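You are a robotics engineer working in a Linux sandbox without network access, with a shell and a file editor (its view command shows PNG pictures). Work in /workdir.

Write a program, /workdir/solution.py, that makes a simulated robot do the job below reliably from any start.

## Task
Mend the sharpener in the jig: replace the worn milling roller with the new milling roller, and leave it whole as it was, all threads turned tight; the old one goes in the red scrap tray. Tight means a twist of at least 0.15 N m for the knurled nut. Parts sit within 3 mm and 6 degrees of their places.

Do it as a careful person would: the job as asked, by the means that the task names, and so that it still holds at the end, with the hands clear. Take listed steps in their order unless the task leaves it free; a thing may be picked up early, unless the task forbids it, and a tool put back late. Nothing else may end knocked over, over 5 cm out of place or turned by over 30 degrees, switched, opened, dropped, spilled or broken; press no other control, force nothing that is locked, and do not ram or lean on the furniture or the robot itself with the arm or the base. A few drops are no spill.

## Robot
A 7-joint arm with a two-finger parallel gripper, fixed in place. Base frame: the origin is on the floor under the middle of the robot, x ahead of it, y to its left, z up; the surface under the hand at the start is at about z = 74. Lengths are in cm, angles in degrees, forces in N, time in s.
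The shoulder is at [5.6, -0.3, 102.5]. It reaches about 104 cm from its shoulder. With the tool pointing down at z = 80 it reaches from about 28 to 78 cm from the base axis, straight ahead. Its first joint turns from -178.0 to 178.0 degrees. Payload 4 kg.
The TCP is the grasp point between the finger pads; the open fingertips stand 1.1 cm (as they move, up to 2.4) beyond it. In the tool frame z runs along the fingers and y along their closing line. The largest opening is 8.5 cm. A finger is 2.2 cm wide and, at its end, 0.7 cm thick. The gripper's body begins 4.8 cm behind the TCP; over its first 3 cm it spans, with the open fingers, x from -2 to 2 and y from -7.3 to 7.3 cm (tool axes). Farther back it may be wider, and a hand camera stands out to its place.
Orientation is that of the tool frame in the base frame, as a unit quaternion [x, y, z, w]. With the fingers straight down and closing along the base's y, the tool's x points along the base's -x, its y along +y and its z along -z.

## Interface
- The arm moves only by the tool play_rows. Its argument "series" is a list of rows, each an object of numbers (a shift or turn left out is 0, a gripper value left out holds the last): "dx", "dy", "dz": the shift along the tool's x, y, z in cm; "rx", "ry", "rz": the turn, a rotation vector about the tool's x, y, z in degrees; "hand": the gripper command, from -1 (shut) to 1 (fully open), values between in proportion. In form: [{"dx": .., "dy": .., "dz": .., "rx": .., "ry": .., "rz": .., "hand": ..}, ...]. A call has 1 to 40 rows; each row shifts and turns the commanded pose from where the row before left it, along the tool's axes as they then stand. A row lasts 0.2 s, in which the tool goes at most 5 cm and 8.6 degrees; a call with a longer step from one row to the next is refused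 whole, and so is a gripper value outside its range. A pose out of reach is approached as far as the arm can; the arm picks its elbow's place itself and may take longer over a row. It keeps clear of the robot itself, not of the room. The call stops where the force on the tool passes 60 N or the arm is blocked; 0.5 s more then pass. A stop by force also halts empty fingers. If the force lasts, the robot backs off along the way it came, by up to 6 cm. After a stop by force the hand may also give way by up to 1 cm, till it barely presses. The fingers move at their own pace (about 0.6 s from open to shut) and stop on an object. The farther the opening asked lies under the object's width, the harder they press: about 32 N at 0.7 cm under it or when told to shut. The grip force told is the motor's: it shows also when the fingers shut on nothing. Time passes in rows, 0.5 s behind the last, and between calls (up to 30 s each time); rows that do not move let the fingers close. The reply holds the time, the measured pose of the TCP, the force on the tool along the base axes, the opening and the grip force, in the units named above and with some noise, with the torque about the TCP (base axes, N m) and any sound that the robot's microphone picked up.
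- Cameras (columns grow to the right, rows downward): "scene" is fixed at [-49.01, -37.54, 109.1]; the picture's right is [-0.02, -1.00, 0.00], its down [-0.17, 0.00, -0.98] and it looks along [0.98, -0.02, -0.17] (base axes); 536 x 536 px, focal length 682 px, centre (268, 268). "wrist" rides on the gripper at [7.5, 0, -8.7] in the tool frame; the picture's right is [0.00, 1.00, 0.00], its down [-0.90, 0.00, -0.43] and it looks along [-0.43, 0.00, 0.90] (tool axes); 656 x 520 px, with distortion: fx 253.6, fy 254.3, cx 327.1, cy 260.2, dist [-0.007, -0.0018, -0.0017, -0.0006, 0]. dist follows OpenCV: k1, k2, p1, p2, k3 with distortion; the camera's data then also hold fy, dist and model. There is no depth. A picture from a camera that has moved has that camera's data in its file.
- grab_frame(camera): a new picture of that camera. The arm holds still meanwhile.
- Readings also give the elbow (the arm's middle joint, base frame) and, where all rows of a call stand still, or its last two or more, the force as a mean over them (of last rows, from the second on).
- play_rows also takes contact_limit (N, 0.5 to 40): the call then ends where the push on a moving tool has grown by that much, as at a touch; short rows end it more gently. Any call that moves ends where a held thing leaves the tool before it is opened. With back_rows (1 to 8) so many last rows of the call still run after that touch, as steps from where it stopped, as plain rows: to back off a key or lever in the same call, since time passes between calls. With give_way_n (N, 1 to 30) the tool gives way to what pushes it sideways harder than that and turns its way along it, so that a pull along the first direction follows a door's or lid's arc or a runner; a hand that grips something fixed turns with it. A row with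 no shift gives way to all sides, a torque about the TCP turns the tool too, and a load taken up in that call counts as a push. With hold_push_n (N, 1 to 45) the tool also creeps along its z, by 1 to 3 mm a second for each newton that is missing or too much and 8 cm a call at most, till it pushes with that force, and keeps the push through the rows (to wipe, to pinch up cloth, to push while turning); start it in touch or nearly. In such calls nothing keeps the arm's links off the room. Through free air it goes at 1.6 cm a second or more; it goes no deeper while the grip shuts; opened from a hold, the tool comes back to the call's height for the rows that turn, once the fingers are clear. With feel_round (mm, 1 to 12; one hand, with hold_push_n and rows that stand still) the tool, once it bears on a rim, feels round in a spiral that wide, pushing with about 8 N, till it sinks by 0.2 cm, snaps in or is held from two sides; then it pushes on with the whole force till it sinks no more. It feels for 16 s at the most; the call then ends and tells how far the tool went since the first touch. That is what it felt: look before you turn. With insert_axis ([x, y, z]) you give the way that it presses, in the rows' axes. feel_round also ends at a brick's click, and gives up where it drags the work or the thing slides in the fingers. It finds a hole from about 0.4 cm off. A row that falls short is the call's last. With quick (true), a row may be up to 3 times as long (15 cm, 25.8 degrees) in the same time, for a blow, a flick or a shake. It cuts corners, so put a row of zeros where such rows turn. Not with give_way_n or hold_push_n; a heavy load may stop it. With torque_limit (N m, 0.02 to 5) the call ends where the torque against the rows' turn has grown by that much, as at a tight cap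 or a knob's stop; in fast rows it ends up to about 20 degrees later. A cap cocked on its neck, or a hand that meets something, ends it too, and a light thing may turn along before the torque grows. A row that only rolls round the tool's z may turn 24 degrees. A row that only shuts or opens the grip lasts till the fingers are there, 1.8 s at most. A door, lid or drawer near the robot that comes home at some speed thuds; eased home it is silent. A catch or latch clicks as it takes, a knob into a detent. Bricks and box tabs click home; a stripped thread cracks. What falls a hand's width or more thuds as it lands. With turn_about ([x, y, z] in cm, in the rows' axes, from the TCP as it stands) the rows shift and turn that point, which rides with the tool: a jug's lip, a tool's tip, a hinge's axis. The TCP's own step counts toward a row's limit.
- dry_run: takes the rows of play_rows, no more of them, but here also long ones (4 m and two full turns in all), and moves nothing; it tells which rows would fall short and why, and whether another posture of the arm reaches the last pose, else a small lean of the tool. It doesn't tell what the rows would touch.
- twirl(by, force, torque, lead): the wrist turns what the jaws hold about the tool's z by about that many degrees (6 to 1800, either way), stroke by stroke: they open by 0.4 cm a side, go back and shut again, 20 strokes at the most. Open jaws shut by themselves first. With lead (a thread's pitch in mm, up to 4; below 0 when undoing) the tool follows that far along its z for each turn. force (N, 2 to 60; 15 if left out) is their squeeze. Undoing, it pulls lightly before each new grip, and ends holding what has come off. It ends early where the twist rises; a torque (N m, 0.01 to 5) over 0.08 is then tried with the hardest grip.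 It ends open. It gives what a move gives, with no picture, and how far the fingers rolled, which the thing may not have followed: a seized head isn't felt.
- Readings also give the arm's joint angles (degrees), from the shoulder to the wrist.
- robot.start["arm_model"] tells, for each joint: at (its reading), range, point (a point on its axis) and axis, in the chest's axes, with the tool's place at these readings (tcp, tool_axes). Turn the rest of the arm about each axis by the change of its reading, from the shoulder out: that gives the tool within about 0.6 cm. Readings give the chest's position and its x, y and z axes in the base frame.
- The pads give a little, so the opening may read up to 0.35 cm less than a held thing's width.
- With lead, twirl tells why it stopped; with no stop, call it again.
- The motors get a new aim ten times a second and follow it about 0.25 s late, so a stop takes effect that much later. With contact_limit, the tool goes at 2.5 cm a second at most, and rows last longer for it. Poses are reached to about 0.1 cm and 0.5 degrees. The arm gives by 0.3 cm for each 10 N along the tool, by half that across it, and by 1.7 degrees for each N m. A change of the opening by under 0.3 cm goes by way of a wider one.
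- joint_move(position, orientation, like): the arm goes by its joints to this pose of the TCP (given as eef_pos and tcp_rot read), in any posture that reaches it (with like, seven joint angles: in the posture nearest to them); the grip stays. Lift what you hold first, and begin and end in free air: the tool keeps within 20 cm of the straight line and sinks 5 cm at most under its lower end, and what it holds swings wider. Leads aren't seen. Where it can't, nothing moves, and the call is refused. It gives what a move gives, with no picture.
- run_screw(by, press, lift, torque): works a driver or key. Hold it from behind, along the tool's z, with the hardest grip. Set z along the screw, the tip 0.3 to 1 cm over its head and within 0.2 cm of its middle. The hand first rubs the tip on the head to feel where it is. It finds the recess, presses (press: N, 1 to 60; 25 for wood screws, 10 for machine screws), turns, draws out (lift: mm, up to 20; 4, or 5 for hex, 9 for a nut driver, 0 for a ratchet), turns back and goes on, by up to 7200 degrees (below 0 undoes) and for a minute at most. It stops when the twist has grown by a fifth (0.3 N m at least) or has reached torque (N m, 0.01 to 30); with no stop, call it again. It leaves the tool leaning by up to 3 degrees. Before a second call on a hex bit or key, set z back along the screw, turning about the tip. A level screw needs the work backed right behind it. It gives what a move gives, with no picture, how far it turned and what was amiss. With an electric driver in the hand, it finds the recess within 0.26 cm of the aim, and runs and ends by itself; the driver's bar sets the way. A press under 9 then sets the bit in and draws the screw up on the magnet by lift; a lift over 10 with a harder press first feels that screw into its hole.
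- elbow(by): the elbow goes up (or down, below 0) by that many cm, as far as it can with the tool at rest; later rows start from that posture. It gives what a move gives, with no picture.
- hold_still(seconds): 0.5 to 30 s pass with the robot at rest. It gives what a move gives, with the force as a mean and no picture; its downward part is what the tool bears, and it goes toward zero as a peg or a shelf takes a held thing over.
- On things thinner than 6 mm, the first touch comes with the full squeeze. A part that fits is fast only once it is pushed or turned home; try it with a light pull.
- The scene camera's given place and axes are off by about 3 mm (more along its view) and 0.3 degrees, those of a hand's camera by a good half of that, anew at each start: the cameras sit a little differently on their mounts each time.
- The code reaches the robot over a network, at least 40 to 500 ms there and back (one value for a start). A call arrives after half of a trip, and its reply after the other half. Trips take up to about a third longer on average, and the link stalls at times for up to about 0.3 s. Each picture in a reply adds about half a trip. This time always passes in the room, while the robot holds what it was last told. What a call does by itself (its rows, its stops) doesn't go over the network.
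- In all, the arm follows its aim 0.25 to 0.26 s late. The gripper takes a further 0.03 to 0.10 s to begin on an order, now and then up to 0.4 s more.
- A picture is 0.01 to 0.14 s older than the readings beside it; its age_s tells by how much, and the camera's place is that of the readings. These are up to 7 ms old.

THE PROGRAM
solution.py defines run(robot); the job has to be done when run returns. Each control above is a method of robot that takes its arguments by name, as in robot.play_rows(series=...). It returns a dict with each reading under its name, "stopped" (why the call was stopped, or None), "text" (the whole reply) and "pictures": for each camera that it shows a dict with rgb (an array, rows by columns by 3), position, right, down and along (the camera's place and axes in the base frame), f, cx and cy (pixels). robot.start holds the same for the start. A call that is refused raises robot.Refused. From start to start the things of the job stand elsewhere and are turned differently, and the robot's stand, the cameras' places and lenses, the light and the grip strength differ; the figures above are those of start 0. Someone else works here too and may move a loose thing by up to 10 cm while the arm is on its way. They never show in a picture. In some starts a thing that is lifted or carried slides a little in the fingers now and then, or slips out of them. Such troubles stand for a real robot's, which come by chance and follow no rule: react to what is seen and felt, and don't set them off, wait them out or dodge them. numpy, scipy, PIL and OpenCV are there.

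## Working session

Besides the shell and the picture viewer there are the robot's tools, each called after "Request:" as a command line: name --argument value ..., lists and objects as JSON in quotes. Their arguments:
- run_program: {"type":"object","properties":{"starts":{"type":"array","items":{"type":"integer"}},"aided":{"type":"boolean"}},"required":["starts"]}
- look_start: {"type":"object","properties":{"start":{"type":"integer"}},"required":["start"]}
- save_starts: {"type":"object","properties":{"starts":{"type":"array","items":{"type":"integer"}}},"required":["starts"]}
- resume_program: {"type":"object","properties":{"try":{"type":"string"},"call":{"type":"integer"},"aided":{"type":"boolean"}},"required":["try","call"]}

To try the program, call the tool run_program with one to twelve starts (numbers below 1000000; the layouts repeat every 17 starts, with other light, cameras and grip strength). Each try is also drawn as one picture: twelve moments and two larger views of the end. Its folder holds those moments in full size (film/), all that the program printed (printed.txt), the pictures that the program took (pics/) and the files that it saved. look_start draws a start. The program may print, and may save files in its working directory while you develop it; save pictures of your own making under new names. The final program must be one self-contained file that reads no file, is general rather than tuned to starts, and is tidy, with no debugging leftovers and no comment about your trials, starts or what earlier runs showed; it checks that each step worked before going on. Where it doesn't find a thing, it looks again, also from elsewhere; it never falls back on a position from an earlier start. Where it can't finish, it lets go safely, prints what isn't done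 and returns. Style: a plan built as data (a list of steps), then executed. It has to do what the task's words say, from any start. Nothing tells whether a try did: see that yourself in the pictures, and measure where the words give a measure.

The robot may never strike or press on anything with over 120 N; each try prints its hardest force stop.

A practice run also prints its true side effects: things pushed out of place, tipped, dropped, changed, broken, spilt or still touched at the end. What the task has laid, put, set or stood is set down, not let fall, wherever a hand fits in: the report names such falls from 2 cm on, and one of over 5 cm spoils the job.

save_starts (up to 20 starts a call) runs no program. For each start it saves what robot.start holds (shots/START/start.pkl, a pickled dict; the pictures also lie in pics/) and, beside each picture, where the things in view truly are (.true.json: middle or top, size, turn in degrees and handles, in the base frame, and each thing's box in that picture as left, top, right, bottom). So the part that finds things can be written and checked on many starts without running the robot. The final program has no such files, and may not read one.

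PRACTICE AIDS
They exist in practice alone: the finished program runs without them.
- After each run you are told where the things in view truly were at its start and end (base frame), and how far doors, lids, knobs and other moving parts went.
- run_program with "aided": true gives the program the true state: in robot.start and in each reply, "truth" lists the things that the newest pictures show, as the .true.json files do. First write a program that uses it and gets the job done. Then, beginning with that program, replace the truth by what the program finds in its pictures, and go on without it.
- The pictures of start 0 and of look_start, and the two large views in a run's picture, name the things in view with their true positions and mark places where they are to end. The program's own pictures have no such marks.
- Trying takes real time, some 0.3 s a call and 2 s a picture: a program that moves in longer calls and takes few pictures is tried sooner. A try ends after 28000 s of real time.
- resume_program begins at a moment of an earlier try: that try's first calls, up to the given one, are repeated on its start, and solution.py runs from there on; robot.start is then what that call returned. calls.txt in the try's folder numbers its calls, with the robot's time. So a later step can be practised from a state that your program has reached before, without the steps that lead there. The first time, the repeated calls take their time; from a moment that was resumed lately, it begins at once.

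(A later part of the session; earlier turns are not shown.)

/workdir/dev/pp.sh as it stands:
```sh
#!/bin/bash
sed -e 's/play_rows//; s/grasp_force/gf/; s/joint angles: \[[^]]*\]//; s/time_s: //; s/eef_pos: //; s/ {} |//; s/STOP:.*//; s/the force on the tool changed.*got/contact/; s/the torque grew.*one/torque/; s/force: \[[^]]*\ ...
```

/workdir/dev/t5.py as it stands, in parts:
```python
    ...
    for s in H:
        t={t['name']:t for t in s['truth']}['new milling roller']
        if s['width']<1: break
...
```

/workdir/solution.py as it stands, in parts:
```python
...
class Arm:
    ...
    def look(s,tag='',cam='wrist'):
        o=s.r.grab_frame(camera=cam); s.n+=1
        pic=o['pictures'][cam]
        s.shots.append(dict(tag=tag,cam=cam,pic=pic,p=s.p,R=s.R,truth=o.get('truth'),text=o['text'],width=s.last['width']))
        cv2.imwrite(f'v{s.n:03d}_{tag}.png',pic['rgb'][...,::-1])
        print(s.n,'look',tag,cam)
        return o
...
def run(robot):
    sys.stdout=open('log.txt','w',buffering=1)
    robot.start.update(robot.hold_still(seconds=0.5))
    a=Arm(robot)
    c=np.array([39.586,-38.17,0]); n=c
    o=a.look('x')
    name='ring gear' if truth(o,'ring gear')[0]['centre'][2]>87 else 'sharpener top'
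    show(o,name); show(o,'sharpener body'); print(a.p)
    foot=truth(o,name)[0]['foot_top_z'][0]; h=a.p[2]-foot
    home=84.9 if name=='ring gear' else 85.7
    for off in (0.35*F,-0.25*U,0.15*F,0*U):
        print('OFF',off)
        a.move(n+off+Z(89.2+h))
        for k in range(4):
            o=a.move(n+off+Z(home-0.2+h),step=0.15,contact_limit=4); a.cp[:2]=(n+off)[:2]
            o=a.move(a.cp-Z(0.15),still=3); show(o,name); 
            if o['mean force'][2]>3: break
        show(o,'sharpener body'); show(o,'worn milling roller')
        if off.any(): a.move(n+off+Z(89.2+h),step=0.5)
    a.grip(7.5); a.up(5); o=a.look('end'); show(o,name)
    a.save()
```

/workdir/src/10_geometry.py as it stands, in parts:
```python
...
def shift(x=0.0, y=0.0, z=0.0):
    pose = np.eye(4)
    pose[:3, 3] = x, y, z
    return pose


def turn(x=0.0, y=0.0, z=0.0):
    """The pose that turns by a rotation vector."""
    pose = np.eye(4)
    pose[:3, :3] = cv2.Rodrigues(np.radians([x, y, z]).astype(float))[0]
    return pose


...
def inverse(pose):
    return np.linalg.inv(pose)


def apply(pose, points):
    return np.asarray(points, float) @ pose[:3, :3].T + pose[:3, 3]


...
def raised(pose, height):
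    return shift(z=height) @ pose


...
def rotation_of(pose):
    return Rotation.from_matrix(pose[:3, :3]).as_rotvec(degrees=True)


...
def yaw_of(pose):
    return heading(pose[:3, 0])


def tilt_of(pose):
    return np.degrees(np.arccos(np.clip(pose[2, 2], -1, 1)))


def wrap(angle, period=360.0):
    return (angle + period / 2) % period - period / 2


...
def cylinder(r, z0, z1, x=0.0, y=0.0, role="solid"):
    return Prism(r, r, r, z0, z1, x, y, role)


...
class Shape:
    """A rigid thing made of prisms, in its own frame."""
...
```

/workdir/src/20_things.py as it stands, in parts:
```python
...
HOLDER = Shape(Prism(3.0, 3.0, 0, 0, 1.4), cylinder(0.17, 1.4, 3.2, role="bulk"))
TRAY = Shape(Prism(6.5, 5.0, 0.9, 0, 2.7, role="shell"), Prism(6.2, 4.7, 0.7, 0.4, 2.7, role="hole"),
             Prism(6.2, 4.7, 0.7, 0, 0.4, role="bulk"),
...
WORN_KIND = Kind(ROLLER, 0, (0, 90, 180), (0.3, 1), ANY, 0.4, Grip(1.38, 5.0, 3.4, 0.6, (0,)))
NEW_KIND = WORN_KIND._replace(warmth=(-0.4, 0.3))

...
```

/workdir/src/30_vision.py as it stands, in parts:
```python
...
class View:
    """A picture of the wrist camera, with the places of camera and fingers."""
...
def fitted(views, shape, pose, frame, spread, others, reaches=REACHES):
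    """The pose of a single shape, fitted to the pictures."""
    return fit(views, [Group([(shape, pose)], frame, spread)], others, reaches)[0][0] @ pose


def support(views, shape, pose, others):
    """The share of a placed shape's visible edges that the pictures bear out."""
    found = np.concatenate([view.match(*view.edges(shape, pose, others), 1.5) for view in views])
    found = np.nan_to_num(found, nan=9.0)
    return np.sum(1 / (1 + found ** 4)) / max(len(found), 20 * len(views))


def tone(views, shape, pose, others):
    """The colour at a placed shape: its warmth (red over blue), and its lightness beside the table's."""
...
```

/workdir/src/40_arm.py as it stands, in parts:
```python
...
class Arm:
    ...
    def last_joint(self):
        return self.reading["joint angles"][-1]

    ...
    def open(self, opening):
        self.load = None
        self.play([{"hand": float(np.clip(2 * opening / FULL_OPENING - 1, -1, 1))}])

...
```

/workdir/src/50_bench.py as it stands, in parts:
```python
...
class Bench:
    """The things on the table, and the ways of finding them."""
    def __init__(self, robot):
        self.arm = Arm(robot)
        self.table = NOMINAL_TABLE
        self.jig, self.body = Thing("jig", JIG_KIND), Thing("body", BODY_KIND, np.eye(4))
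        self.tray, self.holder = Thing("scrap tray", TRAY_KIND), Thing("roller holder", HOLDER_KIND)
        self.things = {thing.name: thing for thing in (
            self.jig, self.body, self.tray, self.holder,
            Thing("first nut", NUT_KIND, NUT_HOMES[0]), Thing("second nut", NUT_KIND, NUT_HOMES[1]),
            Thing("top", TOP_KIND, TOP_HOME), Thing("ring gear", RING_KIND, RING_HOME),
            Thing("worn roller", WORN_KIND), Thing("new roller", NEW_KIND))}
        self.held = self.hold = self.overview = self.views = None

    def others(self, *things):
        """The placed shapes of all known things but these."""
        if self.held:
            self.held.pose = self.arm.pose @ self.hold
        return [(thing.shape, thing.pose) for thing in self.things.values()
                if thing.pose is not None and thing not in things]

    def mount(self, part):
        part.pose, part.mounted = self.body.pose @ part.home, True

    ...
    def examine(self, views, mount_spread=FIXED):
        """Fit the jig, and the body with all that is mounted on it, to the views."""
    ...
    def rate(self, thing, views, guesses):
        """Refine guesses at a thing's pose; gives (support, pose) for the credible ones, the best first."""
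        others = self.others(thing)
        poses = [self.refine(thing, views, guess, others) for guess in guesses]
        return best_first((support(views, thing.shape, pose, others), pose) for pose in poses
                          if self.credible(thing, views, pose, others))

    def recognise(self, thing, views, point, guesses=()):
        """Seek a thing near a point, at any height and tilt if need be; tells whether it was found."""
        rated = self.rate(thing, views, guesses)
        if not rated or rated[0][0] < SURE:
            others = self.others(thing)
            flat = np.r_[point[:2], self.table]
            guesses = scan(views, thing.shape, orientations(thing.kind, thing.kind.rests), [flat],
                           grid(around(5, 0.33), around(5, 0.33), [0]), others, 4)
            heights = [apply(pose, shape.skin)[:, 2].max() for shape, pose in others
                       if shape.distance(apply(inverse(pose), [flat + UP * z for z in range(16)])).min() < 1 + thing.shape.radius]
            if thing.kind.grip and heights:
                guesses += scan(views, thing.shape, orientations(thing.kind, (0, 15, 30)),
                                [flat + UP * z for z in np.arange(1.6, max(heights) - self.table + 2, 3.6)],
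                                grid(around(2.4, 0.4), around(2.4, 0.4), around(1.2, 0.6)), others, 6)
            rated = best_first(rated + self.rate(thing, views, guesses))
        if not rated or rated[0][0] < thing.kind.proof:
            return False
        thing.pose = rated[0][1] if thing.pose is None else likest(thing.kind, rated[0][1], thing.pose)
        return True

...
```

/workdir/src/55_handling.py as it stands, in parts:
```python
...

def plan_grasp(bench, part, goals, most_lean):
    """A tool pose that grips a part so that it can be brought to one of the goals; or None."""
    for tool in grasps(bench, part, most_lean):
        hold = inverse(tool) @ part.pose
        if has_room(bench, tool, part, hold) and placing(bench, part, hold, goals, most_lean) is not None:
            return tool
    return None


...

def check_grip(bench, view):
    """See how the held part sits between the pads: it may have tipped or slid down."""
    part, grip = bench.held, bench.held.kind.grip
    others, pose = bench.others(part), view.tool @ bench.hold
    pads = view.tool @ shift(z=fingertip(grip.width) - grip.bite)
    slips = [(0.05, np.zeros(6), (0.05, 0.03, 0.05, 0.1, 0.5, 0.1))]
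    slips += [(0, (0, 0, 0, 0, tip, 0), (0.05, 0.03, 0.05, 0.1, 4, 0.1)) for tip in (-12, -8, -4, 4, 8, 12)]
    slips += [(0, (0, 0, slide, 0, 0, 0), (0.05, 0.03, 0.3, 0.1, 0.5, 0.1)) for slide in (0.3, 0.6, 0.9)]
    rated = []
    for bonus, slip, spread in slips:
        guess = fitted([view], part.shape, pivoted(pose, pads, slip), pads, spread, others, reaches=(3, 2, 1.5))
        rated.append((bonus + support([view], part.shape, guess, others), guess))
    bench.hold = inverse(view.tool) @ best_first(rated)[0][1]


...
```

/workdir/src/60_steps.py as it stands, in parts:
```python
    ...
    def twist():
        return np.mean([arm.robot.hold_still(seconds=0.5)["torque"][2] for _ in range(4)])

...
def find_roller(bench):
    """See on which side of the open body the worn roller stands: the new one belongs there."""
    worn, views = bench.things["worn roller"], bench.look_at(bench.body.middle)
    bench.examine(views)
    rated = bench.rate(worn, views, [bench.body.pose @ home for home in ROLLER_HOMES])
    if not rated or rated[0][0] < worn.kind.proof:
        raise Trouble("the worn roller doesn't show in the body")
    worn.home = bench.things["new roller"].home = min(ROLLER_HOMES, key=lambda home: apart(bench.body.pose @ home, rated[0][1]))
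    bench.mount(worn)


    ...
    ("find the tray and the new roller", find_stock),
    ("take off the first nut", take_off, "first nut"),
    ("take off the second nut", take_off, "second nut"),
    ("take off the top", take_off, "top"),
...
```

View /tmp/a.png

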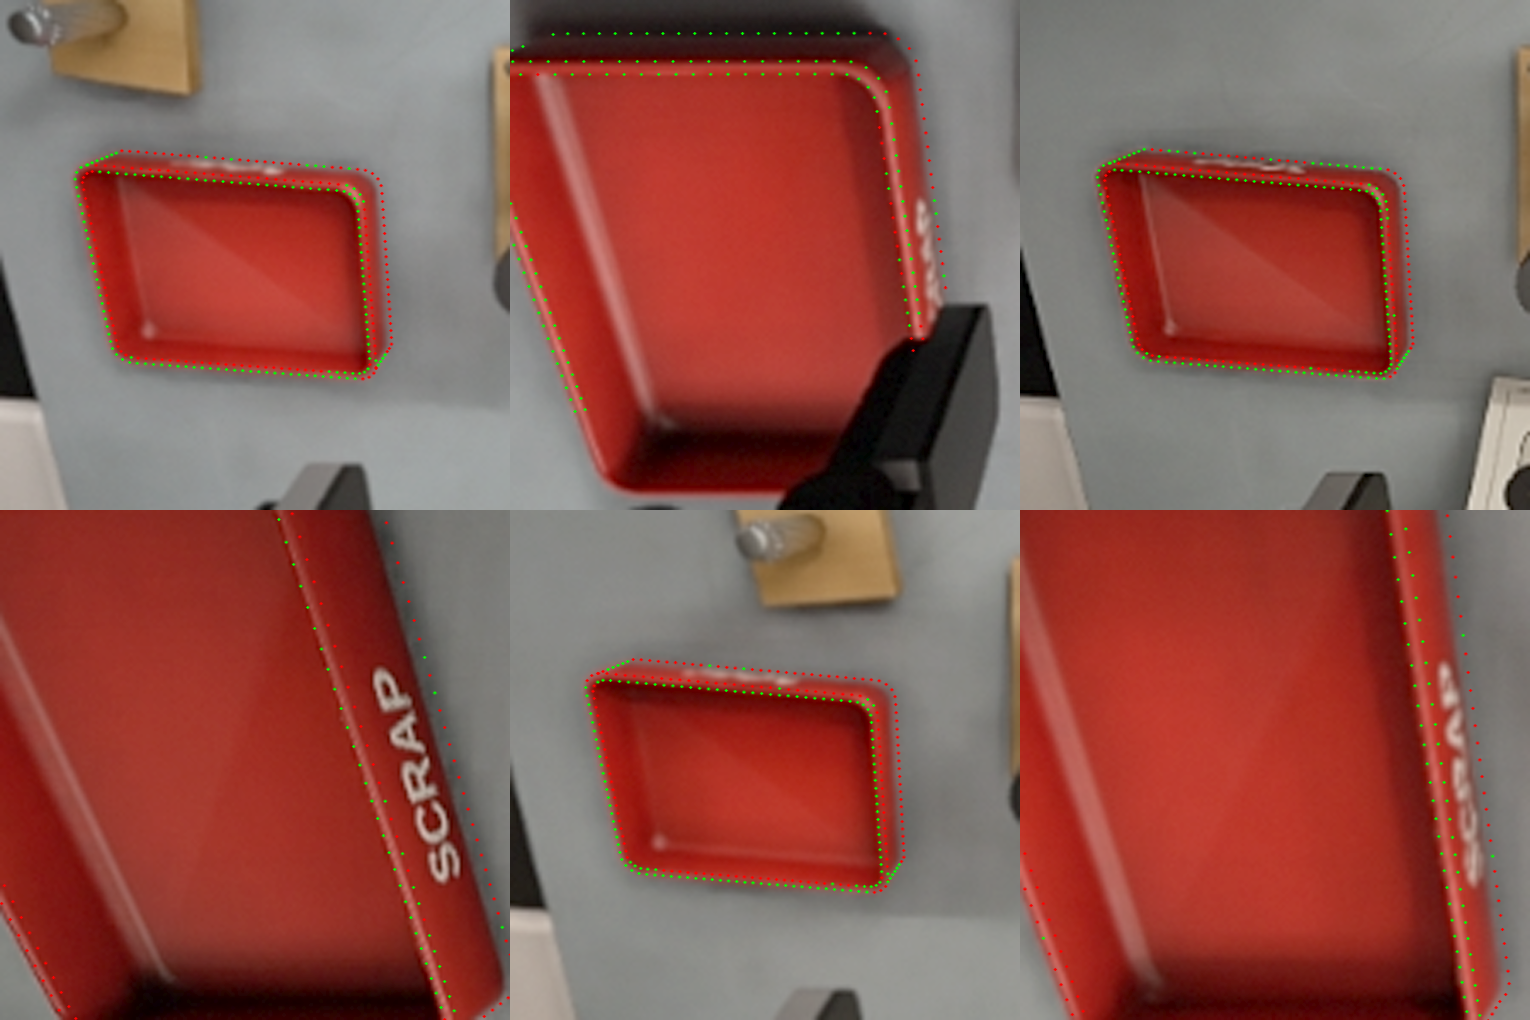

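```bash
cd /workdir && sed -i 's/Prism(6.5, 5.0, 0.9, 0, 2.7, role="shell")/Prism(6.5, 5.0, 0.9, 0.5, 2.7, role="shell")/; s/NEW_KIND = WORN_KIND._replace(warmth=(-0.4, 0.3))/NEW_KIND = WORN_KIND._replace(warmth=(-0.4, 0.55))/' src/20_things.py && python dev/t5.py 0 1 2 3 4 5 6 10
```

```text
0 holder 0.84 [-0.06  0.04 -0.  ] roller 0.69 [ 0.   -0.02  1.4 ] 0.0 [0.24 0.59]
    err [ 0.01 -0.01 -0.02] tilt 0.2 1 moved [-0.03  0.02 -0.  ] 0.55
    err [-0.05 -0.02 -0.06] tilt 3.9 5 moved [ 0.33  0.05 -0.02] 0.61
    err [-0.12  0.02  0.84] tilt 0.4 6 moved [0.02 0.05 0.88] 0.63
    err [ 0.03  0.   -0.04] tilt 4.1 6 moved [ 0.34  0.05 -0.02] 0.65
    err [ 0.04  0.01 -0.07] tilt 6.8 8 moved [ 0.59  0.06 -0.05] 0.61
1 holder 0.81 [ 0.01 -0.03 -0.  ] roller 0.58 [-0.01 -0.02  1.4 ] 0.0 [0.34 0.66]
    err [ 0.03 -0.   -0.03] tilt 0.2 1 moved [-0.04 -0.03 -0.01] 0.48
    err [ 0.04 -0.02 -0.03] tilt 7.7 9 moved [ 0.65 -0.01 -0.05] 0.62
    err [-0.01  0.02  0.  ] tilt 7.2 9 moved [ 0.62  0.02 -0.04] 0.60
    err [0.02 0.01 0.01] tilt 6.9 9 moved [ 0.61  0.04 -0.04] 0.64
    err [-0.    0.05  0.04] tilt 8.0 10 moved [ 0.67  0.05 -0.05] 0.67
2 holder 0.86 [-0.    0.01 -0.  ] roller 0.73 [ 0.01 -0.02  1.4 ] 0.0 [0.2  0.67]
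    err [-0.02  0.07  0.  ] tilt 0.4 1 moved [-0.08  0.03 -0.01] 0.56
    err [-0.07 -0.   -0.03] tilt 0.6 0 moved [-0.09  0.05  0.24] 0.56
    err [-0.02 -0.01  0.01] tilt 0.2 1 moved [-0.03  0.02  0.39] 0.57
    err [-0.02  0.05  0.03] tilt 0.3 1 moved [-0.04  0.03  0.41] 0.54
    err [ 0.01  0.03 -0.02] tilt 0.5 0 moved [-0.03  0.02  0.37] 0.54
3 holder 0.92 [ 0.01  0.08 -0.  ] roller 0.77 [-0.01 -0.04  1.4 ] 0.0 [0.3  0.62]
    err [0.01 0.01 0.  ] tilt 0.2 1 moved [-0.08  0.06 -0.03] 0.69
    err [0.01 0.07 0.03] tilt 0.2 1 moved [-0.09  0.06 -0.03] 0.71
    err [-0.01  0.05 -0.03] tilt 0.3 1 moved [-0.1   0.05 -0.03] 0.70
    err [-0.05  0.01 -0.01] tilt 0.2 1 moved [-0.09  0.05 -0.03] 0.76
    err [-0.02 -0.03 -0.02] tilt 0.1 1 moved [-0.09  0.06 -0.03] 0.74
4 holder 0.79 [ 0.01  0.06 -0.  ] roller 0.62 [-0.   -0.02  1.4 ] 0.0 [0.21 0.69]
    err [ 0.02 -0.   -0.01] tilt 0.2 1 moved [-0.01  0.04  0.01] 0.55
    err [-0.02 -0.01 -0.01] tilt 0.2 1 moved [-0.03  0.06  0.01] 0.61
    err [-0.02 -0.06 -0.06] tilt 0.3 0 moved [-0.04  0.04  0.01] 0.54
    err [-0.02 -0.05 -0.01] tilt 0.3 0 moved [-0.04  0.03  0.  ] 0.55
    err [-0.09 -0.04 -0.  ] tilt 0.2 0 moved [-0.04  0.03  0.  ] 0.54
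5 holder 0.92 [-0.06  0.02 -0.  ] roller 0.61 [ 0.03 -0.01  1.4 ] 0.0 [0.23 0.63]
    err [ 0.03  0.   -0.06] tilt 0.2 1 moved [-0.03  0.01  0.01] 0.56
    err [-0.02  0.04 -0.03] tilt 0.2 1 moved [-0.05  0.01  0.  ] 0.57
    err [ 0.01 -0.03  0.  ] tilt 0.4 0 moved [-0.04  0.02  0.01] 0.57
    err [ 0.01  0.03 -0.03] tilt 0.3 0 moved [-0.05  0.03  0.01] 0.59
    err [ 0.07  0.01 -0.01] tilt 0.0 0 moved [-0.03  0.03  0.02] 0.54
6 holder 0.78 [ 0.   -0.01 -0.  ] roller 0.72 [ 0.02 -0.06  1.4 ] 0.0 [0.25 0.64]
    err [ 0.01 -0.   -0.02] tilt 0.2 1 moved [-0.06 -0.02 -0.01] 0.63
    err [-0.03 -0.02  0.05] tilt 0.3 1 moved [-0.05 -0.04 -0.02] 0.53
    err [0.   0.   0.01] tilt 1.4 1 moved [-0.12 -0.05  0.  ] 0.61
    err [ 0.01 -0.    0.04] tilt 1.1 1 moved [-0.09 -0.05  0.  ] 0.61
    err [-0.06 -0.02 -0.04] tilt 0.1 1 moved [-0.04 -0.03 -0.02] 0.58
10 holder 0.84 [-0.01  0.03 -0.  ] roller 0.71 [-0.   -0.02  1.4 ] 0.0 [0.24 0.64]
    err [-0.01  0.   -0.02] tilt 0.4 0 moved [-0.06  0.02  0.  ] 0.61
    err [-0.   -0.07 -0.01] tilt 0.5 0 moved [-0.07  0.    0.01] 0.61
    err [-0.02 -0.   -0.14] tilt 0.3 1 moved [-0.01 -0.02  0.02] 0.61
    err [ 0.02  0.02 -0.12] tilt 0.3 1 moved [-0.   -0.01  0.02] 0.63
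    err [ 0.04 -0.05 -0.13] tilt 0.2 0 moved [ 0.01 -0.01  0.03] 0.60
```

View /tmp/a.png

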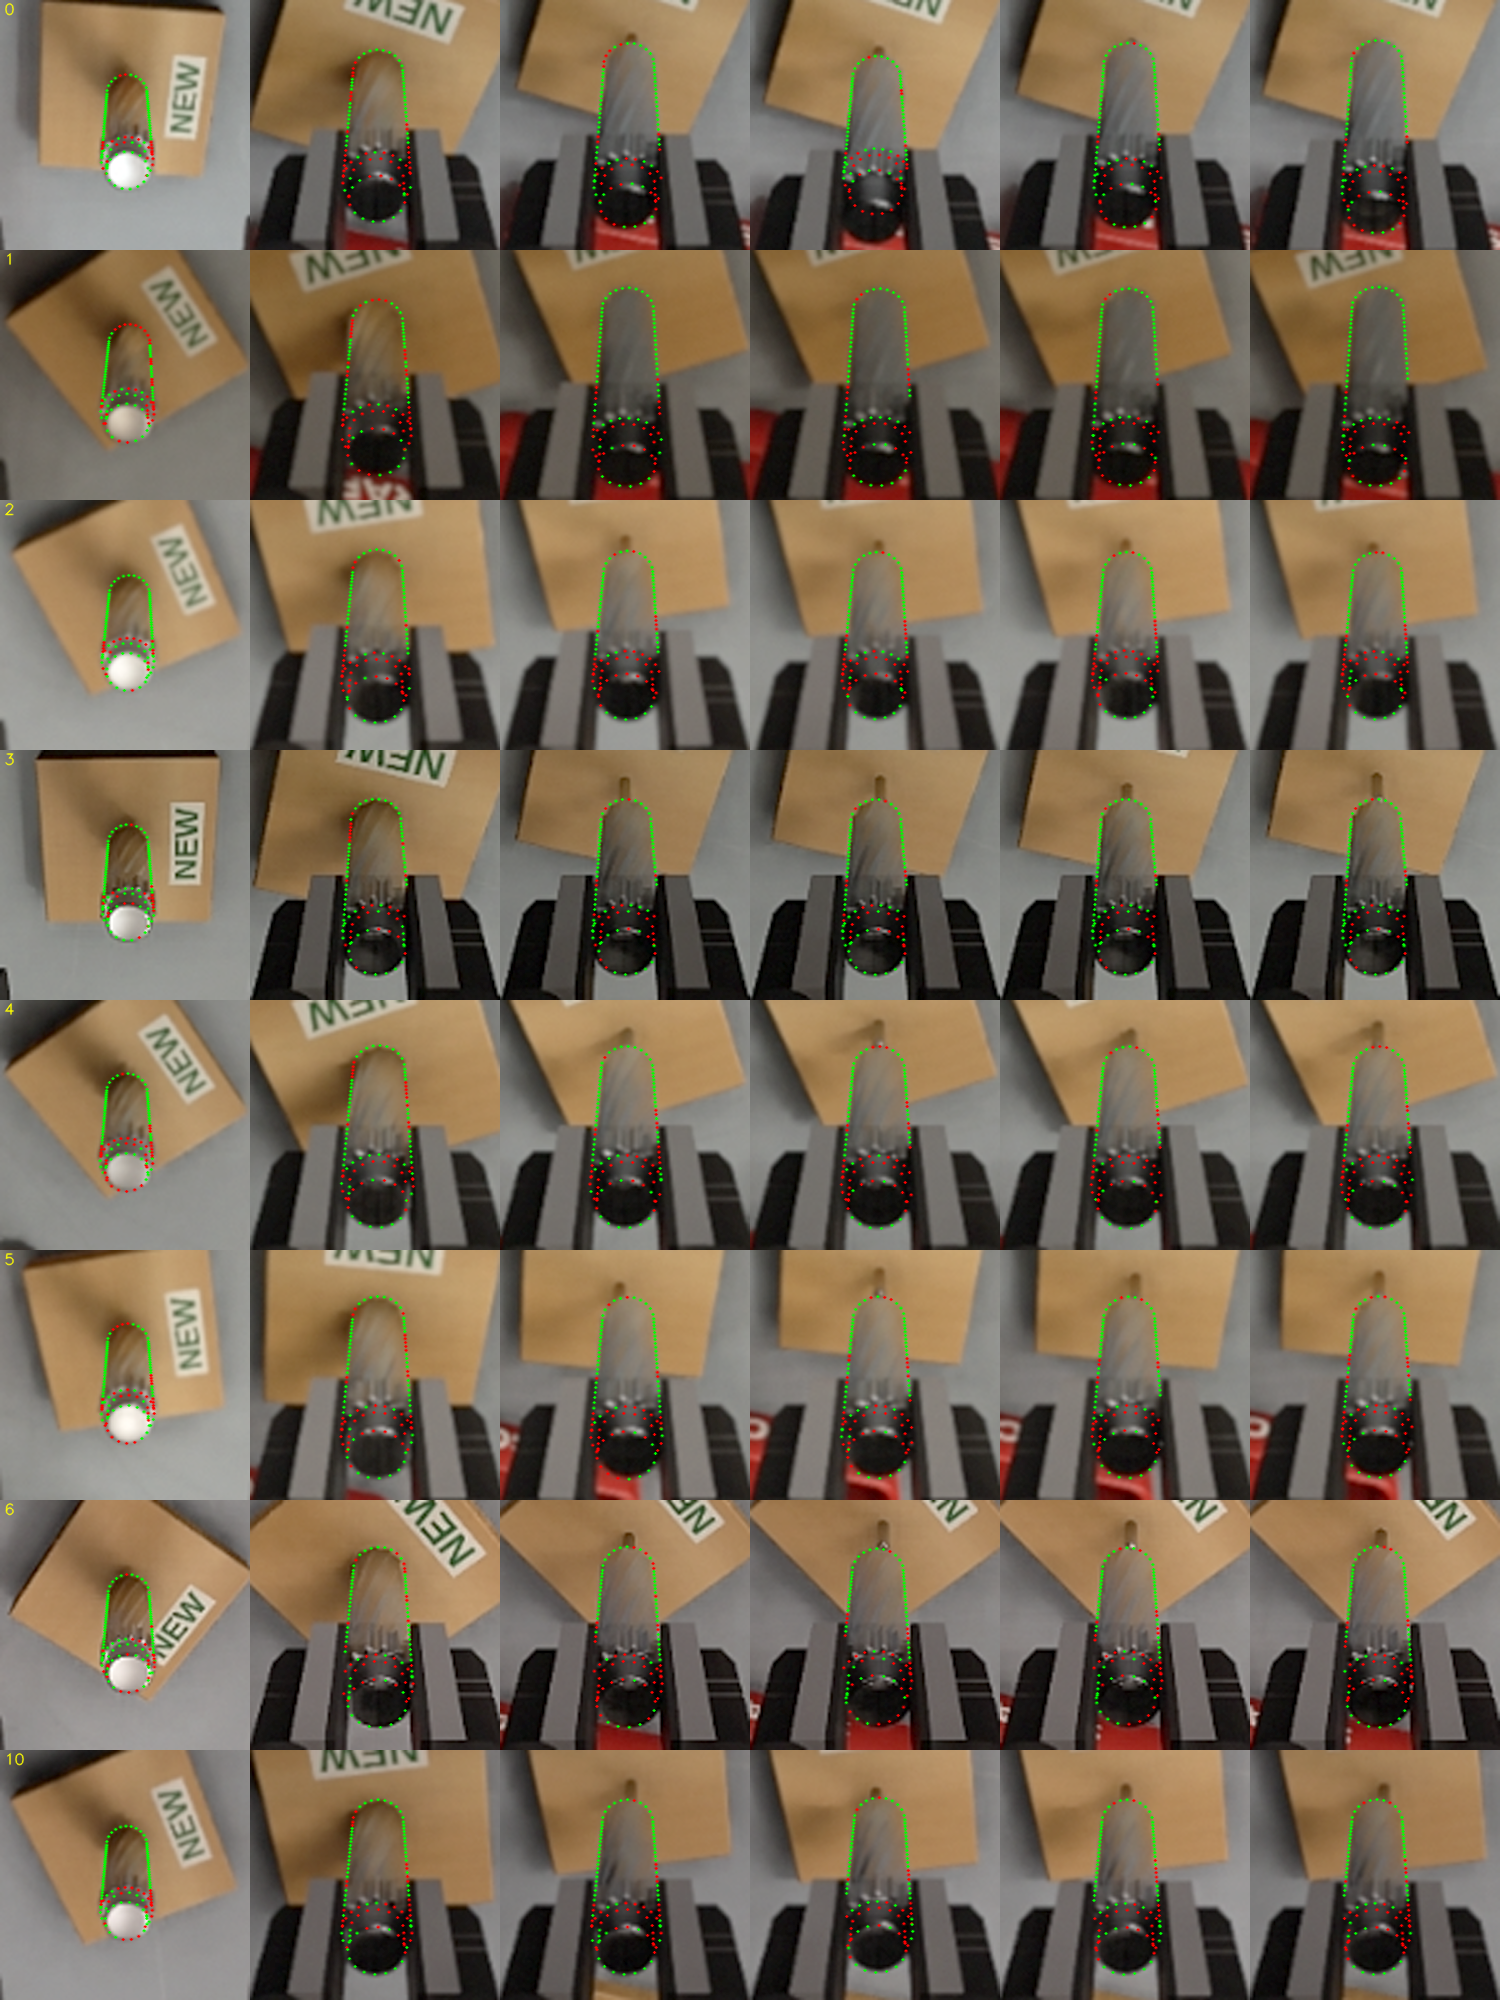

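```bash
cd /workdir && cat > dev/t6.py <<'EOF'
exec(open('/workdir/dev/core.py').read())
class Stub:
    def __init__(s,n): s.start=pickle.load(open(f'/workdir/shots/{n}/start.pkl','rb'))
D=[]
for n in range(12):
    S=pickle.load(open(f'/workdir/runs/006_start{n}/shots.pkl','rb')); b=Bench(Stub(n)); M=b.arm.mount
    V=lambda s:View(s['pic'],M,b.arm.correction,s['width'])
    T={t['name']:t for t in S[0]['truth']}
    b.jig.pose=b.body.pose=shift(*T['sharpener top']['centre'][:2],74)@turn(z=-135)
    for t in b.things.values():
        if t.home is not None: b.mount(t)
    vs=[V(s) for s in S[1:5]]
    for _ in range(2): b.examine(vs,MOUNT_SPREAD)
    vs=[V(s) for s in S if s['tag']=='new']
    b.holder.pose=shift(*T['roller holder']['centre'][:2],74)@turn(z=T['roller holder']['yaw'])
    b.holder.pose=b.rate(b.holder,vs,[b.holder.pose])[0][1]
    D.append((vs+[V([s for s in S if s['tag']=='held'][0])],raised(b.holder.pose,1.4)))
for r,h,r2,h2 in [(.7,5.2,.55,5.8),(.7,5.0,.55,5.8),(.7,4.9,.55,5.8),(.7,4.8,.55,5.8),(.7,4.7,.55,5.8),(.68,4.9,.55,5.8),(.66,4.9,.55,5.8),(.68,4.9,.58,5.8),(.68,4.9,.52,5.8),(.68,4.9,.55,5.75),(.68,4.9,.55,5.7)]:
    sh=Shape(cylinder(r,0,h),cylinder(r2,h,h2),step=.2)
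    R=[]
    for vs,p in D:
        p=fitted(vs,sh,p,p,LEVEL_SPREAD,[],(2,1.5)); R.append([support(vs[:2],sh,p,[]),support(vs[2:],sh,p,[])])
    print(r,h,r2,h2,np.round(np.mean(R,0),3))
EOF
python dev/t6.py
```

```text
0.7 5.2 0.55 5.8 [0.69 0.56]
0.7 5.0 0.55 5.8 [0.7  0.57]
0.7 4.9 0.55 5.8 [0.7  0.57]
0.7 4.8 0.55 5.8 [0.68 0.56]
0.7 4.7 0.55 5.8 [0.66 0.56]
0.68 4.9 0.55 5.8 [0.68 0.57]
0.66 4.9 0.55 5.8 [0.65 0.56]
0.68 4.9 0.58 5.8 [0.66 0.56]
0.68 4.9 0.52 5.8 [0.68 0.55]
0.68 4.9 0.55 5.75 [0.67 0.56]
0.68 4.9 0.55 5.7 [0.66 0.55]
```

```bash
cd /workdir && sed -i 's/^ROLLER = .*/ROLLER = Shape(cylinder(0.7, 0, 5.0), cylinder(0.55, 5.0, 5.8), cylinder(0.73, 4.85, 5.15, role="bulk"), step=0.2)/' src/20_things.py && sed -i 's/for slide in (0.3, 0.6, 0.9)/for slide in (0.25, 0.5, 0.75)/' src/55_handling.py && python dev/t5.py 0 1 2 10 | cut -c1-110; df -h . /tmp; du -sh runs; ls runs/006_start0/pics | head; head -5 runs/006_start0/calls.txt; cat runs/006_start0/printed.txt | tail -30
cat > dev/trace.py <<'EOF'


# ======================= development trace (not part of the final program) =======================
import pickle as _pickle, time as _time, traceback as _tb
np.set_printoptions(suppress=True, precision=2, linewidth=250)
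_LOG = open('log.txt', 'w', buffering=1)
_S = dict(n=0, t=0.0, truth=[], depth=0, bench=None, k=0)
_SHOTS = open('shots.bin', 'wb')
_NAMES = {'first nut': 'knurled nut', 'second nut': 'knurled nut', 'top': 'sharpener top', 'ring gear': 'ring gear',
          'worn roller': 'worn milling roller', 'new roller': 'new milling roller', 'scrap tray': 'scrap tray',
          'roller holder': 'roller holder', 'body': 'sharpener body'}
def _log(*a):
    print('%4d %6.1f' % (_S['n'], _S['t']), ' ' * _S['depth'], *a, file=_LOG)
def _err(thing, pose=None):
    pose = thing.pose if pose is None else pose
    ts = [t for t in _S['truth'] or [] if t['name'] == _NAMES.get(thing.name) and 'centre' in t]
    if not ts or pose is None: return ''
    sk = apply(pose, thing.shape.skin); m = apply(pose, thing.shape.middle)
    t = min(ts, key=lambda t: np.linalg.norm(m - t['centre']))
    return 'ERR %s true tilt %s%s' % (m - t['centre'], t.get('tilt'), ' dyaw %.1f' % wrap(yaw_of(pose) - t['yaw'], thing.kind.period) if thing.kind.period else '')
def _p(pose): return '%s t%.1f y%.1f' % (pose[:3, 3], tilt_of(pose), yaw_of(pose))
class _Robot:
    def __init__(s, r): s.r = r; s.start = r.start; s.Refused = r.Refused
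    def __getattr__(s, name):
        def call(**k):
            o = getattr(s.r, name)(**k); _S['n'] += 1; _S['t'] = o.get('time_s', _S['t'])
            if name == 'grab_frame':
                _S['truth'] = o.get('truth'); b = _S['bench']; pic = dict(o['pictures'][k['camera']])
                pic['png'] = cv2.imencode('.png', pic.pop('rgb'))[1]
                b.others()
                _pickle.dump(dict(n=_S['n'], cam=k['camera'], pic=pic, truth=o.get('truth'), mount=b.arm.mount, correction=b.arm.correction,
                                  reading={a: v for a, v in b.arm.reading.items() if a not in ('pictures', 'truth')}, table=b.table, held=b.held and b.held.name, hold=b.hold,
                                  things={t.name: (t.pose, t.mounted, t.home) for t in b.things.values()}), _SHOTS); _SHOTS.flush()
            if 'eef_pos' in o:
                print('%4d %6.1f      .' % (_S['n'], _S['t']), name, len(k.get('series', [])), {a: v for a, v in k.items() if a != 'series'} or '', np.array(o['eef_pos']), 'j7 %.0f' % o['joint angles'][-1],
                      'F', np.array(o.get('mean force', o['force'])), 'tz %.2f w %.2f g %.0f' % (o['torque'][2], o['width'], o['grasp_force']), o['stopped'] or '', file=_LOG)
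            return o
        return call
def _wrap(owner, name, after=None, before=None):
    get, put_ = (owner.__getitem__, owner.__setitem__) if isinstance(owner, dict) else (lambda n: getattr(owner, n), lambda n, v: setattr(owner, n, v))
    f = get(name)
    def g(*a, **k):
        if before: before(*a, **k)
        _S['depth'] += 1; t0 = _time.process_time()
        try: r = f(*a, **k)
        except Exception as e:
            _S['depth'] -= 1
            if not getattr(e, 'told', 0): _log('!!', name, repr(e)); e.told = 1
            raise
        _S['depth'] -= 1; _S['cpu'] = _time.process_time() - t0
        if after: after(r, *a, **k)
        return r
    put_(name, g)
_G = globals()
_wrap(Bench, '__init__', lambda r, b, robot: _S.update(bench=b))
_wrap(_G, 'perform', before=lambda b, label, *a: _log('=====', label))
_wrap(Bench, 'rate', lambda r, b, th, vs, gs: _log('rate', th.name, len(vs), 'views', len(gs), 'guesses', np.array([x[0] for x in r]), *([_p(r[0][1]), 'tone', np.array(tone(vs, th.shape, r[0][1], b.others(th))), _err(th, r[0][1])] if r else [])))
_wrap(Bench, 'recognise', lambda r, b, th, *a: _log('recognise', th.name, r, 'cpu %.1f' % _S['cpu']))
_wrap(Bench, 'search', before=lambda b, th, p: _log('SEARCH', th.name, p))
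_wrap(Bench, 'examine', lambda r, b, vs, *a: _log('examine', _p(b.body.pose), 'in jig', (inverse(b.jig.pose) @ b.body.pose)[:2, 3], 'corr', b.arm.correction[:3, 3], rotation_of(b.arm.correction), _err(b.body),
      {t.name[:6]: round(float(support(vs, t.shape, t.pose, b.others(t))), 2) for t in b.things.values() if t.mounted}))
_wrap(_G, 'plan_grasp', lambda r, b, part, goals, ml: _log('plan', part.name, len(goals), 'goals', None if r is None else '%s lean %.0f twist %.0f' % (r[:3, 3], 180 - tilt_of(r), b.arm.twist(r)), 'cpu %.1f' % _S['cpu']))
_wrap(_G, 'pick', before=lambda b, part, tool: _log('PICK', part.name))
_wrap(_G, 'put', before=lambda b, goals, *a, **k: _log('PUT', b.held.name, _p(goals[0]) if len(goals) else None))
def _grip_after(r, b, view):
    d = inverse(_S['hold']) @ b.hold
    _log('grip', b.held.name, 'moved', (b.hold - _S['hold'])[:3, 3], 'tip %.1f' % tilt_of(d), 'support %.2f' % support([view], b.held.shape, view.tool @ b.hold, b.others(b.held)), _err(b.held, view.tool @ b.hold))
_wrap(_G, 'check_grip', _grip_after, lambda b, v: _S.update(hold=b.hold))
_wrap(_G, 'seat', lambda r, b, tool, n: _log('SEATED', b.held.name, 'after', _S['k'], 'pushes; off', (b.arm.pose - tool)[:3, 3]), lambda b, tool, n: _S.update(k=0))
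_wrap(Arm, 'push', lambda r, a, goal, step, force: (_S.update(k=_S['k'] + 1), _log('push', r, 'short by', (a.pose - goal)[:3, 3])))
_wrap(_G, 'tighten', lambda r, b, nut: _log('TIGHTEN', nut.name, '%.3f' % r, 'j7 %.0f' % b.arm.last_joint))
_run = run
def run(robot):
    try: _run(_Robot(robot))
    except Exception:
        _log(_tb.format_exc()); print(_tb.format_exc()[-600:])
    _log('END cpu %.0f' % _time.process_time())
EOF
cat > dev/build.sh <<'EOF'
#!/bin/bash
# build.sh [extra dev files...]  ("final" for the plain program)
cd /workdir
if [ "$1" = final ]; then cat src/[0-9]*.py > solution.py; else cat src/[0-9]*.py dev/trace.py "$@" > solution.py; fi
python -m py_compile solution.py && wc -l solution.py
EOF
chmod +x dev/build.sh; cat > /tmp/x.py <<'EOF'
_r2=run
def run(robot):
    global PLAN
    o=robot.dry_run(series=[dict(dx=-60.,dz=10.),dict(dx=60.),dict(ry=100.)]); print({k:v for k,v in o.items() if k not in('truth','pictures')})
    o=robot.dry_run(series=[dict(dx=-6.,dz=1.)]); print({k:v for k,v in o.items() if k not in('truth','pictures')})
    _r2(robot)
EOF
dev/build.sh /tmp/x.py
```

```text
0 holder 0.84 [-0.06  0.04 -0.  ] roller 0.75 [ 0.01 -0.02  1.4 ] 0.0 [0.21 0.6 ]
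    err [ 0.01 -0.01 -0.02] tilt 0.2 1 moved [-0.03  0.02 -0.  ] 0.65
    err [-0.05 -0.02 -0.08] tilt 4.4 5 moved [ 0.35  0.05 -0.04] 0.64
    err [ 0.02  0.01 -0.08] tilt 5.5 6 moved [ 0.42  0.04 -0.05] 0.69
    err [ 0.04 -0.   -0.07] tilt 5.5 6 moved [ 0.43  0.04 -0.05] 0.66
    err [ 0.03  0.   -0.11] tilt 7.9 8 moved [ 0.63  0.06 -0.1 ] 0.70
1 holder 0.81 [ 0.01 -0.03 -0.  ] roller 0.63 [ 0.   -0.01  1.4 ] 0.0 [0.32 0.67]
    err [ 0.02 -0.01 -0.05] tilt 0.2 1 moved [-0.04 -0.04 -0.02] 0.56
    err [ 0.05 -0.02 -0.01] tilt 7.2 9 moved [ 0.63 -0.02 -0.04] 0.68
    err [-0.03  0.02 -0.01] tilt 7.9 9 moved [ 0.64  0.02 -0.06] 0.68
    err [0.03 0.01 0.02] tilt 6.8 9 moved [ 0.61  0.04 -0.03] 0.65
    err [-0.    0.05  0.04] tilt 8.1 10 moved [ 0.68  0.05 -0.05] 0.72
2 holder 0.85 [-0.    0.01 -0.  ] roller 0.75 [ 0.02 -0.02  1.4 ] 0.0 [0.19 0.68]
    err [-0.02  0.06 -0.  ] tilt 0.4 1 moved [-0.09  0.03 -0.02] 0.63
    err [-0.06 -0.01 -0.07] tilt 0.5 0 moved [-0.07  0.05  0.19] 0.63
    err [-0.01 -0.01 -0.05] tilt 0.2 1 moved [-0.02  0.02  0.33] 0.66
    err [-0.03  0.05  0.03] tilt 0.3 1 moved [-0.05  0.03  0.41] 0.65
    err [ 0.01  0.03 -0.06] tilt 0.4 0 moved [-0.03  0.02  0.34] 0.65
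10 holder 0.85 [-0.01  0.03 -0.  ] roller 0.75 [ 0.   -0.02  1.4 ] 0.0 [0.22 0.64]
    err [-0.01  0.   -0.02] tilt 0.4 0 moved [-0.06  0.02  0.  ] 0.69
    err [-0.   -0.07 -0.01] tilt 0.5 0 moved [-0.06 -0.    0.01] 0.68
    err [-0.02 -0.   -0.14] tilt 0.3 1 moved [-0.01 -0.02  0.02] 0.65
    err [ 0.01  0.01 -0.12] tilt 0.3 1 moved [-0.   -0.02  0.02] 0.63
    err [ 0.04 -0.05 -0.13] tilt 0.2 0 moved [ 0.01 -0.02  0.03] 0.63
Filesystem      Size  Used Avail Use% Mounted on
/dev/vda        252G  1.8G   80G   3% /
/dev/vda        252G  1.8G   80G   3% /
416M	runs
000_scene.json
000_scene.png
000_wrist.json
000_wrist.png
002_wrist.json
002_wrist.png
004_wrist.json
004_wrist.png
007_wrist.json
007_wrist.png
1 2.0 s play_rows
2 2.0 s grab_frame
3 3.6 s play_rows
4 3.7 s grab_frame
5 6.7 s play_rows
    err [0.11 0.04 0.08] [0. 0. 0.]
36 play_rows {} | time_s: 56.5 eef_pos: [50.86, -26.74, 95.82] force: [-0.9, 0.1, -0.1] torque: [0.02, -0.04, 0.01] width: 1.39 grasp_force: 26.8 joint angles: [-20.0, 33.3, 18.6, 78.3, -10.8, 70.2, -120.4] yaw 200.1 
    err [-0.054  0.146 -0.18 ] [-0.11 -0.02 -0.15]
37 play_rows {} | time_s: 59.3 eef_pos: [18.92, -51.52, 95.95] force: [-0.9, 0.6, -0.4] torque: [0.06, 0.0, 0.01] width: 1.39 grasp_force: 26.6 joint angles: [-57.8, 36.0, 32.6, 76.5, -19.3, 72.9, -118.8] yaw 150.2 
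    err [ 0.12 -0.02 -0.05] [ 0.   0.  -0.2]
38 play_rows {} | time_s: 60.5 eef_pos: [18.72, -51.53, 84.86] force: [0.0, 0.7, -0.1] torque: [-0.01, 0.01, -0.01] width: 1.39 grasp_force: 26.2 joint angles: [-58.6, 43.2, 30.3, 85.9, -24.1, 57.3, -114.6] yaw 150.2 
    err [-0.08 -0.03 -0.14] [ 0.22 -0.06 -0.2 ]
39 look held wrist
      T new milling roller [18.5, -51.3, 80.9] -137.0 6 [78.0, 83.9]
[ 18.72 -51.53  84.86]
      T roller holder [18.7, -51.4, 75.6] -140.0 0 [74.0, 77.2]
40 play_rows {'contact_limit': 4} | time_s: 63.8 eef_pos: [18.78, -51.43, 84.04] force: [-0.8, 0.2, 0.1] torque: [-0.04, 0.01, 0.01] width: 1.39 grasp_force: 26.6 joint angles: [-58.6, 43.8, 30.1, 86.5, -24.6, 56.2, -114.2] stopped in row 14: the force on the tool changed by as much as was asked; the commanded pose now lies on the row's line, as far along as the tool got yaw 150.2 STOP:stopped in row 14: the force on the tool changed by as much as was asked; the commanded pose now lies on the row's line, as far along as the tool got
    err [-0.02  0.07  2.04] [ 0.22 -0.06 -0.2 ]
41 play_rows {} | time_s: 64.8 eef_pos: [18.85, -51.52, 84.89] force: [-0.4, -0.3, -0.2] torque: [0.01, -0.02, 0.01] width: 1.39 grasp_force: 26.0 joint angles: [-58.4, 43.3, 30.5, 85.8, -24.2, 57.5, -114.6] yaw 150.2 
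    err [ 0.05 -0.02 -0.11] [-0.11  0.03  0.  ]
42 play_rows {} | time_s: 66.1 eef_pos: [18.84, -51.42, 95.8] force: [0.0, 0.0, -0.6] torque: [0.01, 0.03, 0.02] width: 1.39 grasp_force: 26.1 joint angles: [-56.9, 36.2, 34.2, 77.0, -20.4, 72.8, -118.3] yaw 149.7 
    err [ 0.04  0.08 -0.2 ] [-0.25 -0.05  0.47]
43 play_rows {} | time_s: 69.0 eef_pos: [51.05, -27.21, 96.15] force: [0.5, 0.2, -0.6] torque: [-0.03, -0.01, -0.04] width: 1.39 grasp_force: 26.6 joint angles: [-20.2, 33.5, 19.6, 77.3, -11.9, 70.9, -119.7] yaw 199.6 
    err [ 0.136 -0.324  0.15 ] [-0.03 -0.47  0.42]
44 play_rows {} | time_s: 71.7 eef_pos: [18.88, -51.53, 95.89] force: [0.3, -0.7, -1.3] torque: [0.01, 0.02, 0.02] width: 1.39 grasp_force: 26.3 joint angles: [-57.0, 36.5, 34.7, 76.4, -21.0, 73.6, -117.8] yaw 149.9 
    err [ 0.08 -0.03 -0.11] [-0.28 -0.16  0.13]
45 play_rows {} | time_s: 72.9 eef_pos: [18.78, -51.55, 85.06] force: [-0.3, 1.3, 0.0] torque: [0.02, -0.05, -0.01] width: 1.39 grasp_force: 26.0 joint angles: [-58.6, 43.4, 30.8, 85.4, -24.8, 58.2, -114.3] yaw 149.9 
    err [-0.02 -0.05  0.06] [-0.28 -0.16  0.13]
46 look held wrist
      T new milling roller [18.5, -51.3, 81.1] -137.0 8 [78.2, 84.1]
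[ 18.78 -51.55  85.06]
      T roller holder [18.7, -51.4, 75.6] -140.0 0 [74.0, 77.2]
47 play_rows {'contact_limit': 4} | time_s: 76.2 eef_pos: [18.73, -51.52, 84.05] force: [-0.1, 0.4, -0.2] torque: [-0.01, 0.0, -0.02] width: 1.39 grasp_force: 26.2 joint angles: [-58.7, 44.1, 30.6, 86.0, -25.3, 56.9, -113.8] stopped in row 13: the force on the tool changed by as much as was asked; the commanded pose now lies on the row's line, as far along as the tool got yaw 149.9 STOP:stopped in row 13: the force on the tool changed by as much as was asked; the commanded pose now lies on the row's line, as far along as the tool got
    err [-0.07 -0.02  2.05] [-0.14 -0.08  0.13]
real 106.36440825462341
1437 solution.py
```

Request:
run_program --starts '[3]' --aided true

```text
start 3: the program ran to its end; ended at 484 s after 236 calls; force stops 1, the hardest at 67 N; side effects: sm nut0 is still touched; sm body is still touched; picture: runs/014_start3/film.png
truly, at the start (base frame, cm): new milling roller middle [11.3, -47.1, 78.3], turned -135.0 degrees; ring gear middle [32.5, -45.2, 85.3], turned -135.0 degrees; sharpener top middle [32.5, -45.2, 87.0], turned -135.0 degrees; knurled nut middle [35.4, -42.4, 88.3], turned -135.0 degrees; knurled nut middle [29.7, -48.1, 88.3], turned -135.0 degrees; worn milling roller middle [31.8, -44.5, 83.6], turned -135.0 degrees; red scrap tray top [22.6, -63.6, 74.4], turned -135.0 degrees; sharpener body middle [32.5, -45.2, 81.5], turned -135.0 degrees; roller holder middle [11.3, -47.1, 75.6], turned -135.0 degrees
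truly, at the end (base frame, cm): new milling roller middle [11.3, -47.1, 78.3], turned -135.0 degrees; ring gear middle [32.6, -45.2, 85.3], turned -134.0 degrees; sharpener top middle [32.6, -45.2, 87.0], turned -135.0 degrees; knurled nut middle [36.0, -40.2, 87.8], turned -65.0 degrees; knurled nut middle [29.8, -48.1, 88.3], turned -134.0 degrees; worn milling roller middle [31.8, -44.4, 83.6], turned -134.0 degrees; red scrap tray top [22.6, -63.6, 74.4], turned -135.0 degrees; sharpener body middle [32.6, -45.2, 81.5], turned -135.0 degrees; leaflet middle [56.1, -52.0, 87.3], turned -135.0 degrees; roller holder middle [11.3, -47.1, 75.6], turned -135.0 degrees; scrap tray middle [22.6, -63.6, 75.4], turned -135.0 degrees
{'stopped': None, 'text': 'would fall short: row 1, 2 (row 1: joint 4 at its end (1 is at the shoulder); short by 13.7 cm and 0.0 degrees; another posture of the arm reaches the last pose)', 'would fall short': 'row 1, 2 (row 1: joint 4 at its end (1 is at the shoulder); short by 13.7 cm and 0.0 degrees; another posture of the arm reaches the last pose)'}
{'stopped': None, 'text': 'every row is in reach', 'every row is in reach': ''}
take off the first nut: the first nut still hangs on its thread
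take off the first nut: the arm was stopped: stopped in row 10: the force on the tool passed its limit at 67 N (the readings are from after the stop); the commanded pose is now the measured one
take off the first nut: something is in the way
take off the first nut: something is in the way
take off the first nut: something is in the way
take off the first nut: something is in the way
clear the hand: something is in the way
clear the hand: something is in the way
clear the hand: something is in the way
clear the hand: something is in the way
clear the hand: something is in the way
clear the hand: something is in the way
Not done: take off the first nut; take off the second nut; take off the top; take off the ring gear; find the worn roller; put the worn roller in the tray; put in the new roller; put on the ring gear; put on the top; screw on the first nut; screw on the second nut; see that the worn roller is still in the tray
```

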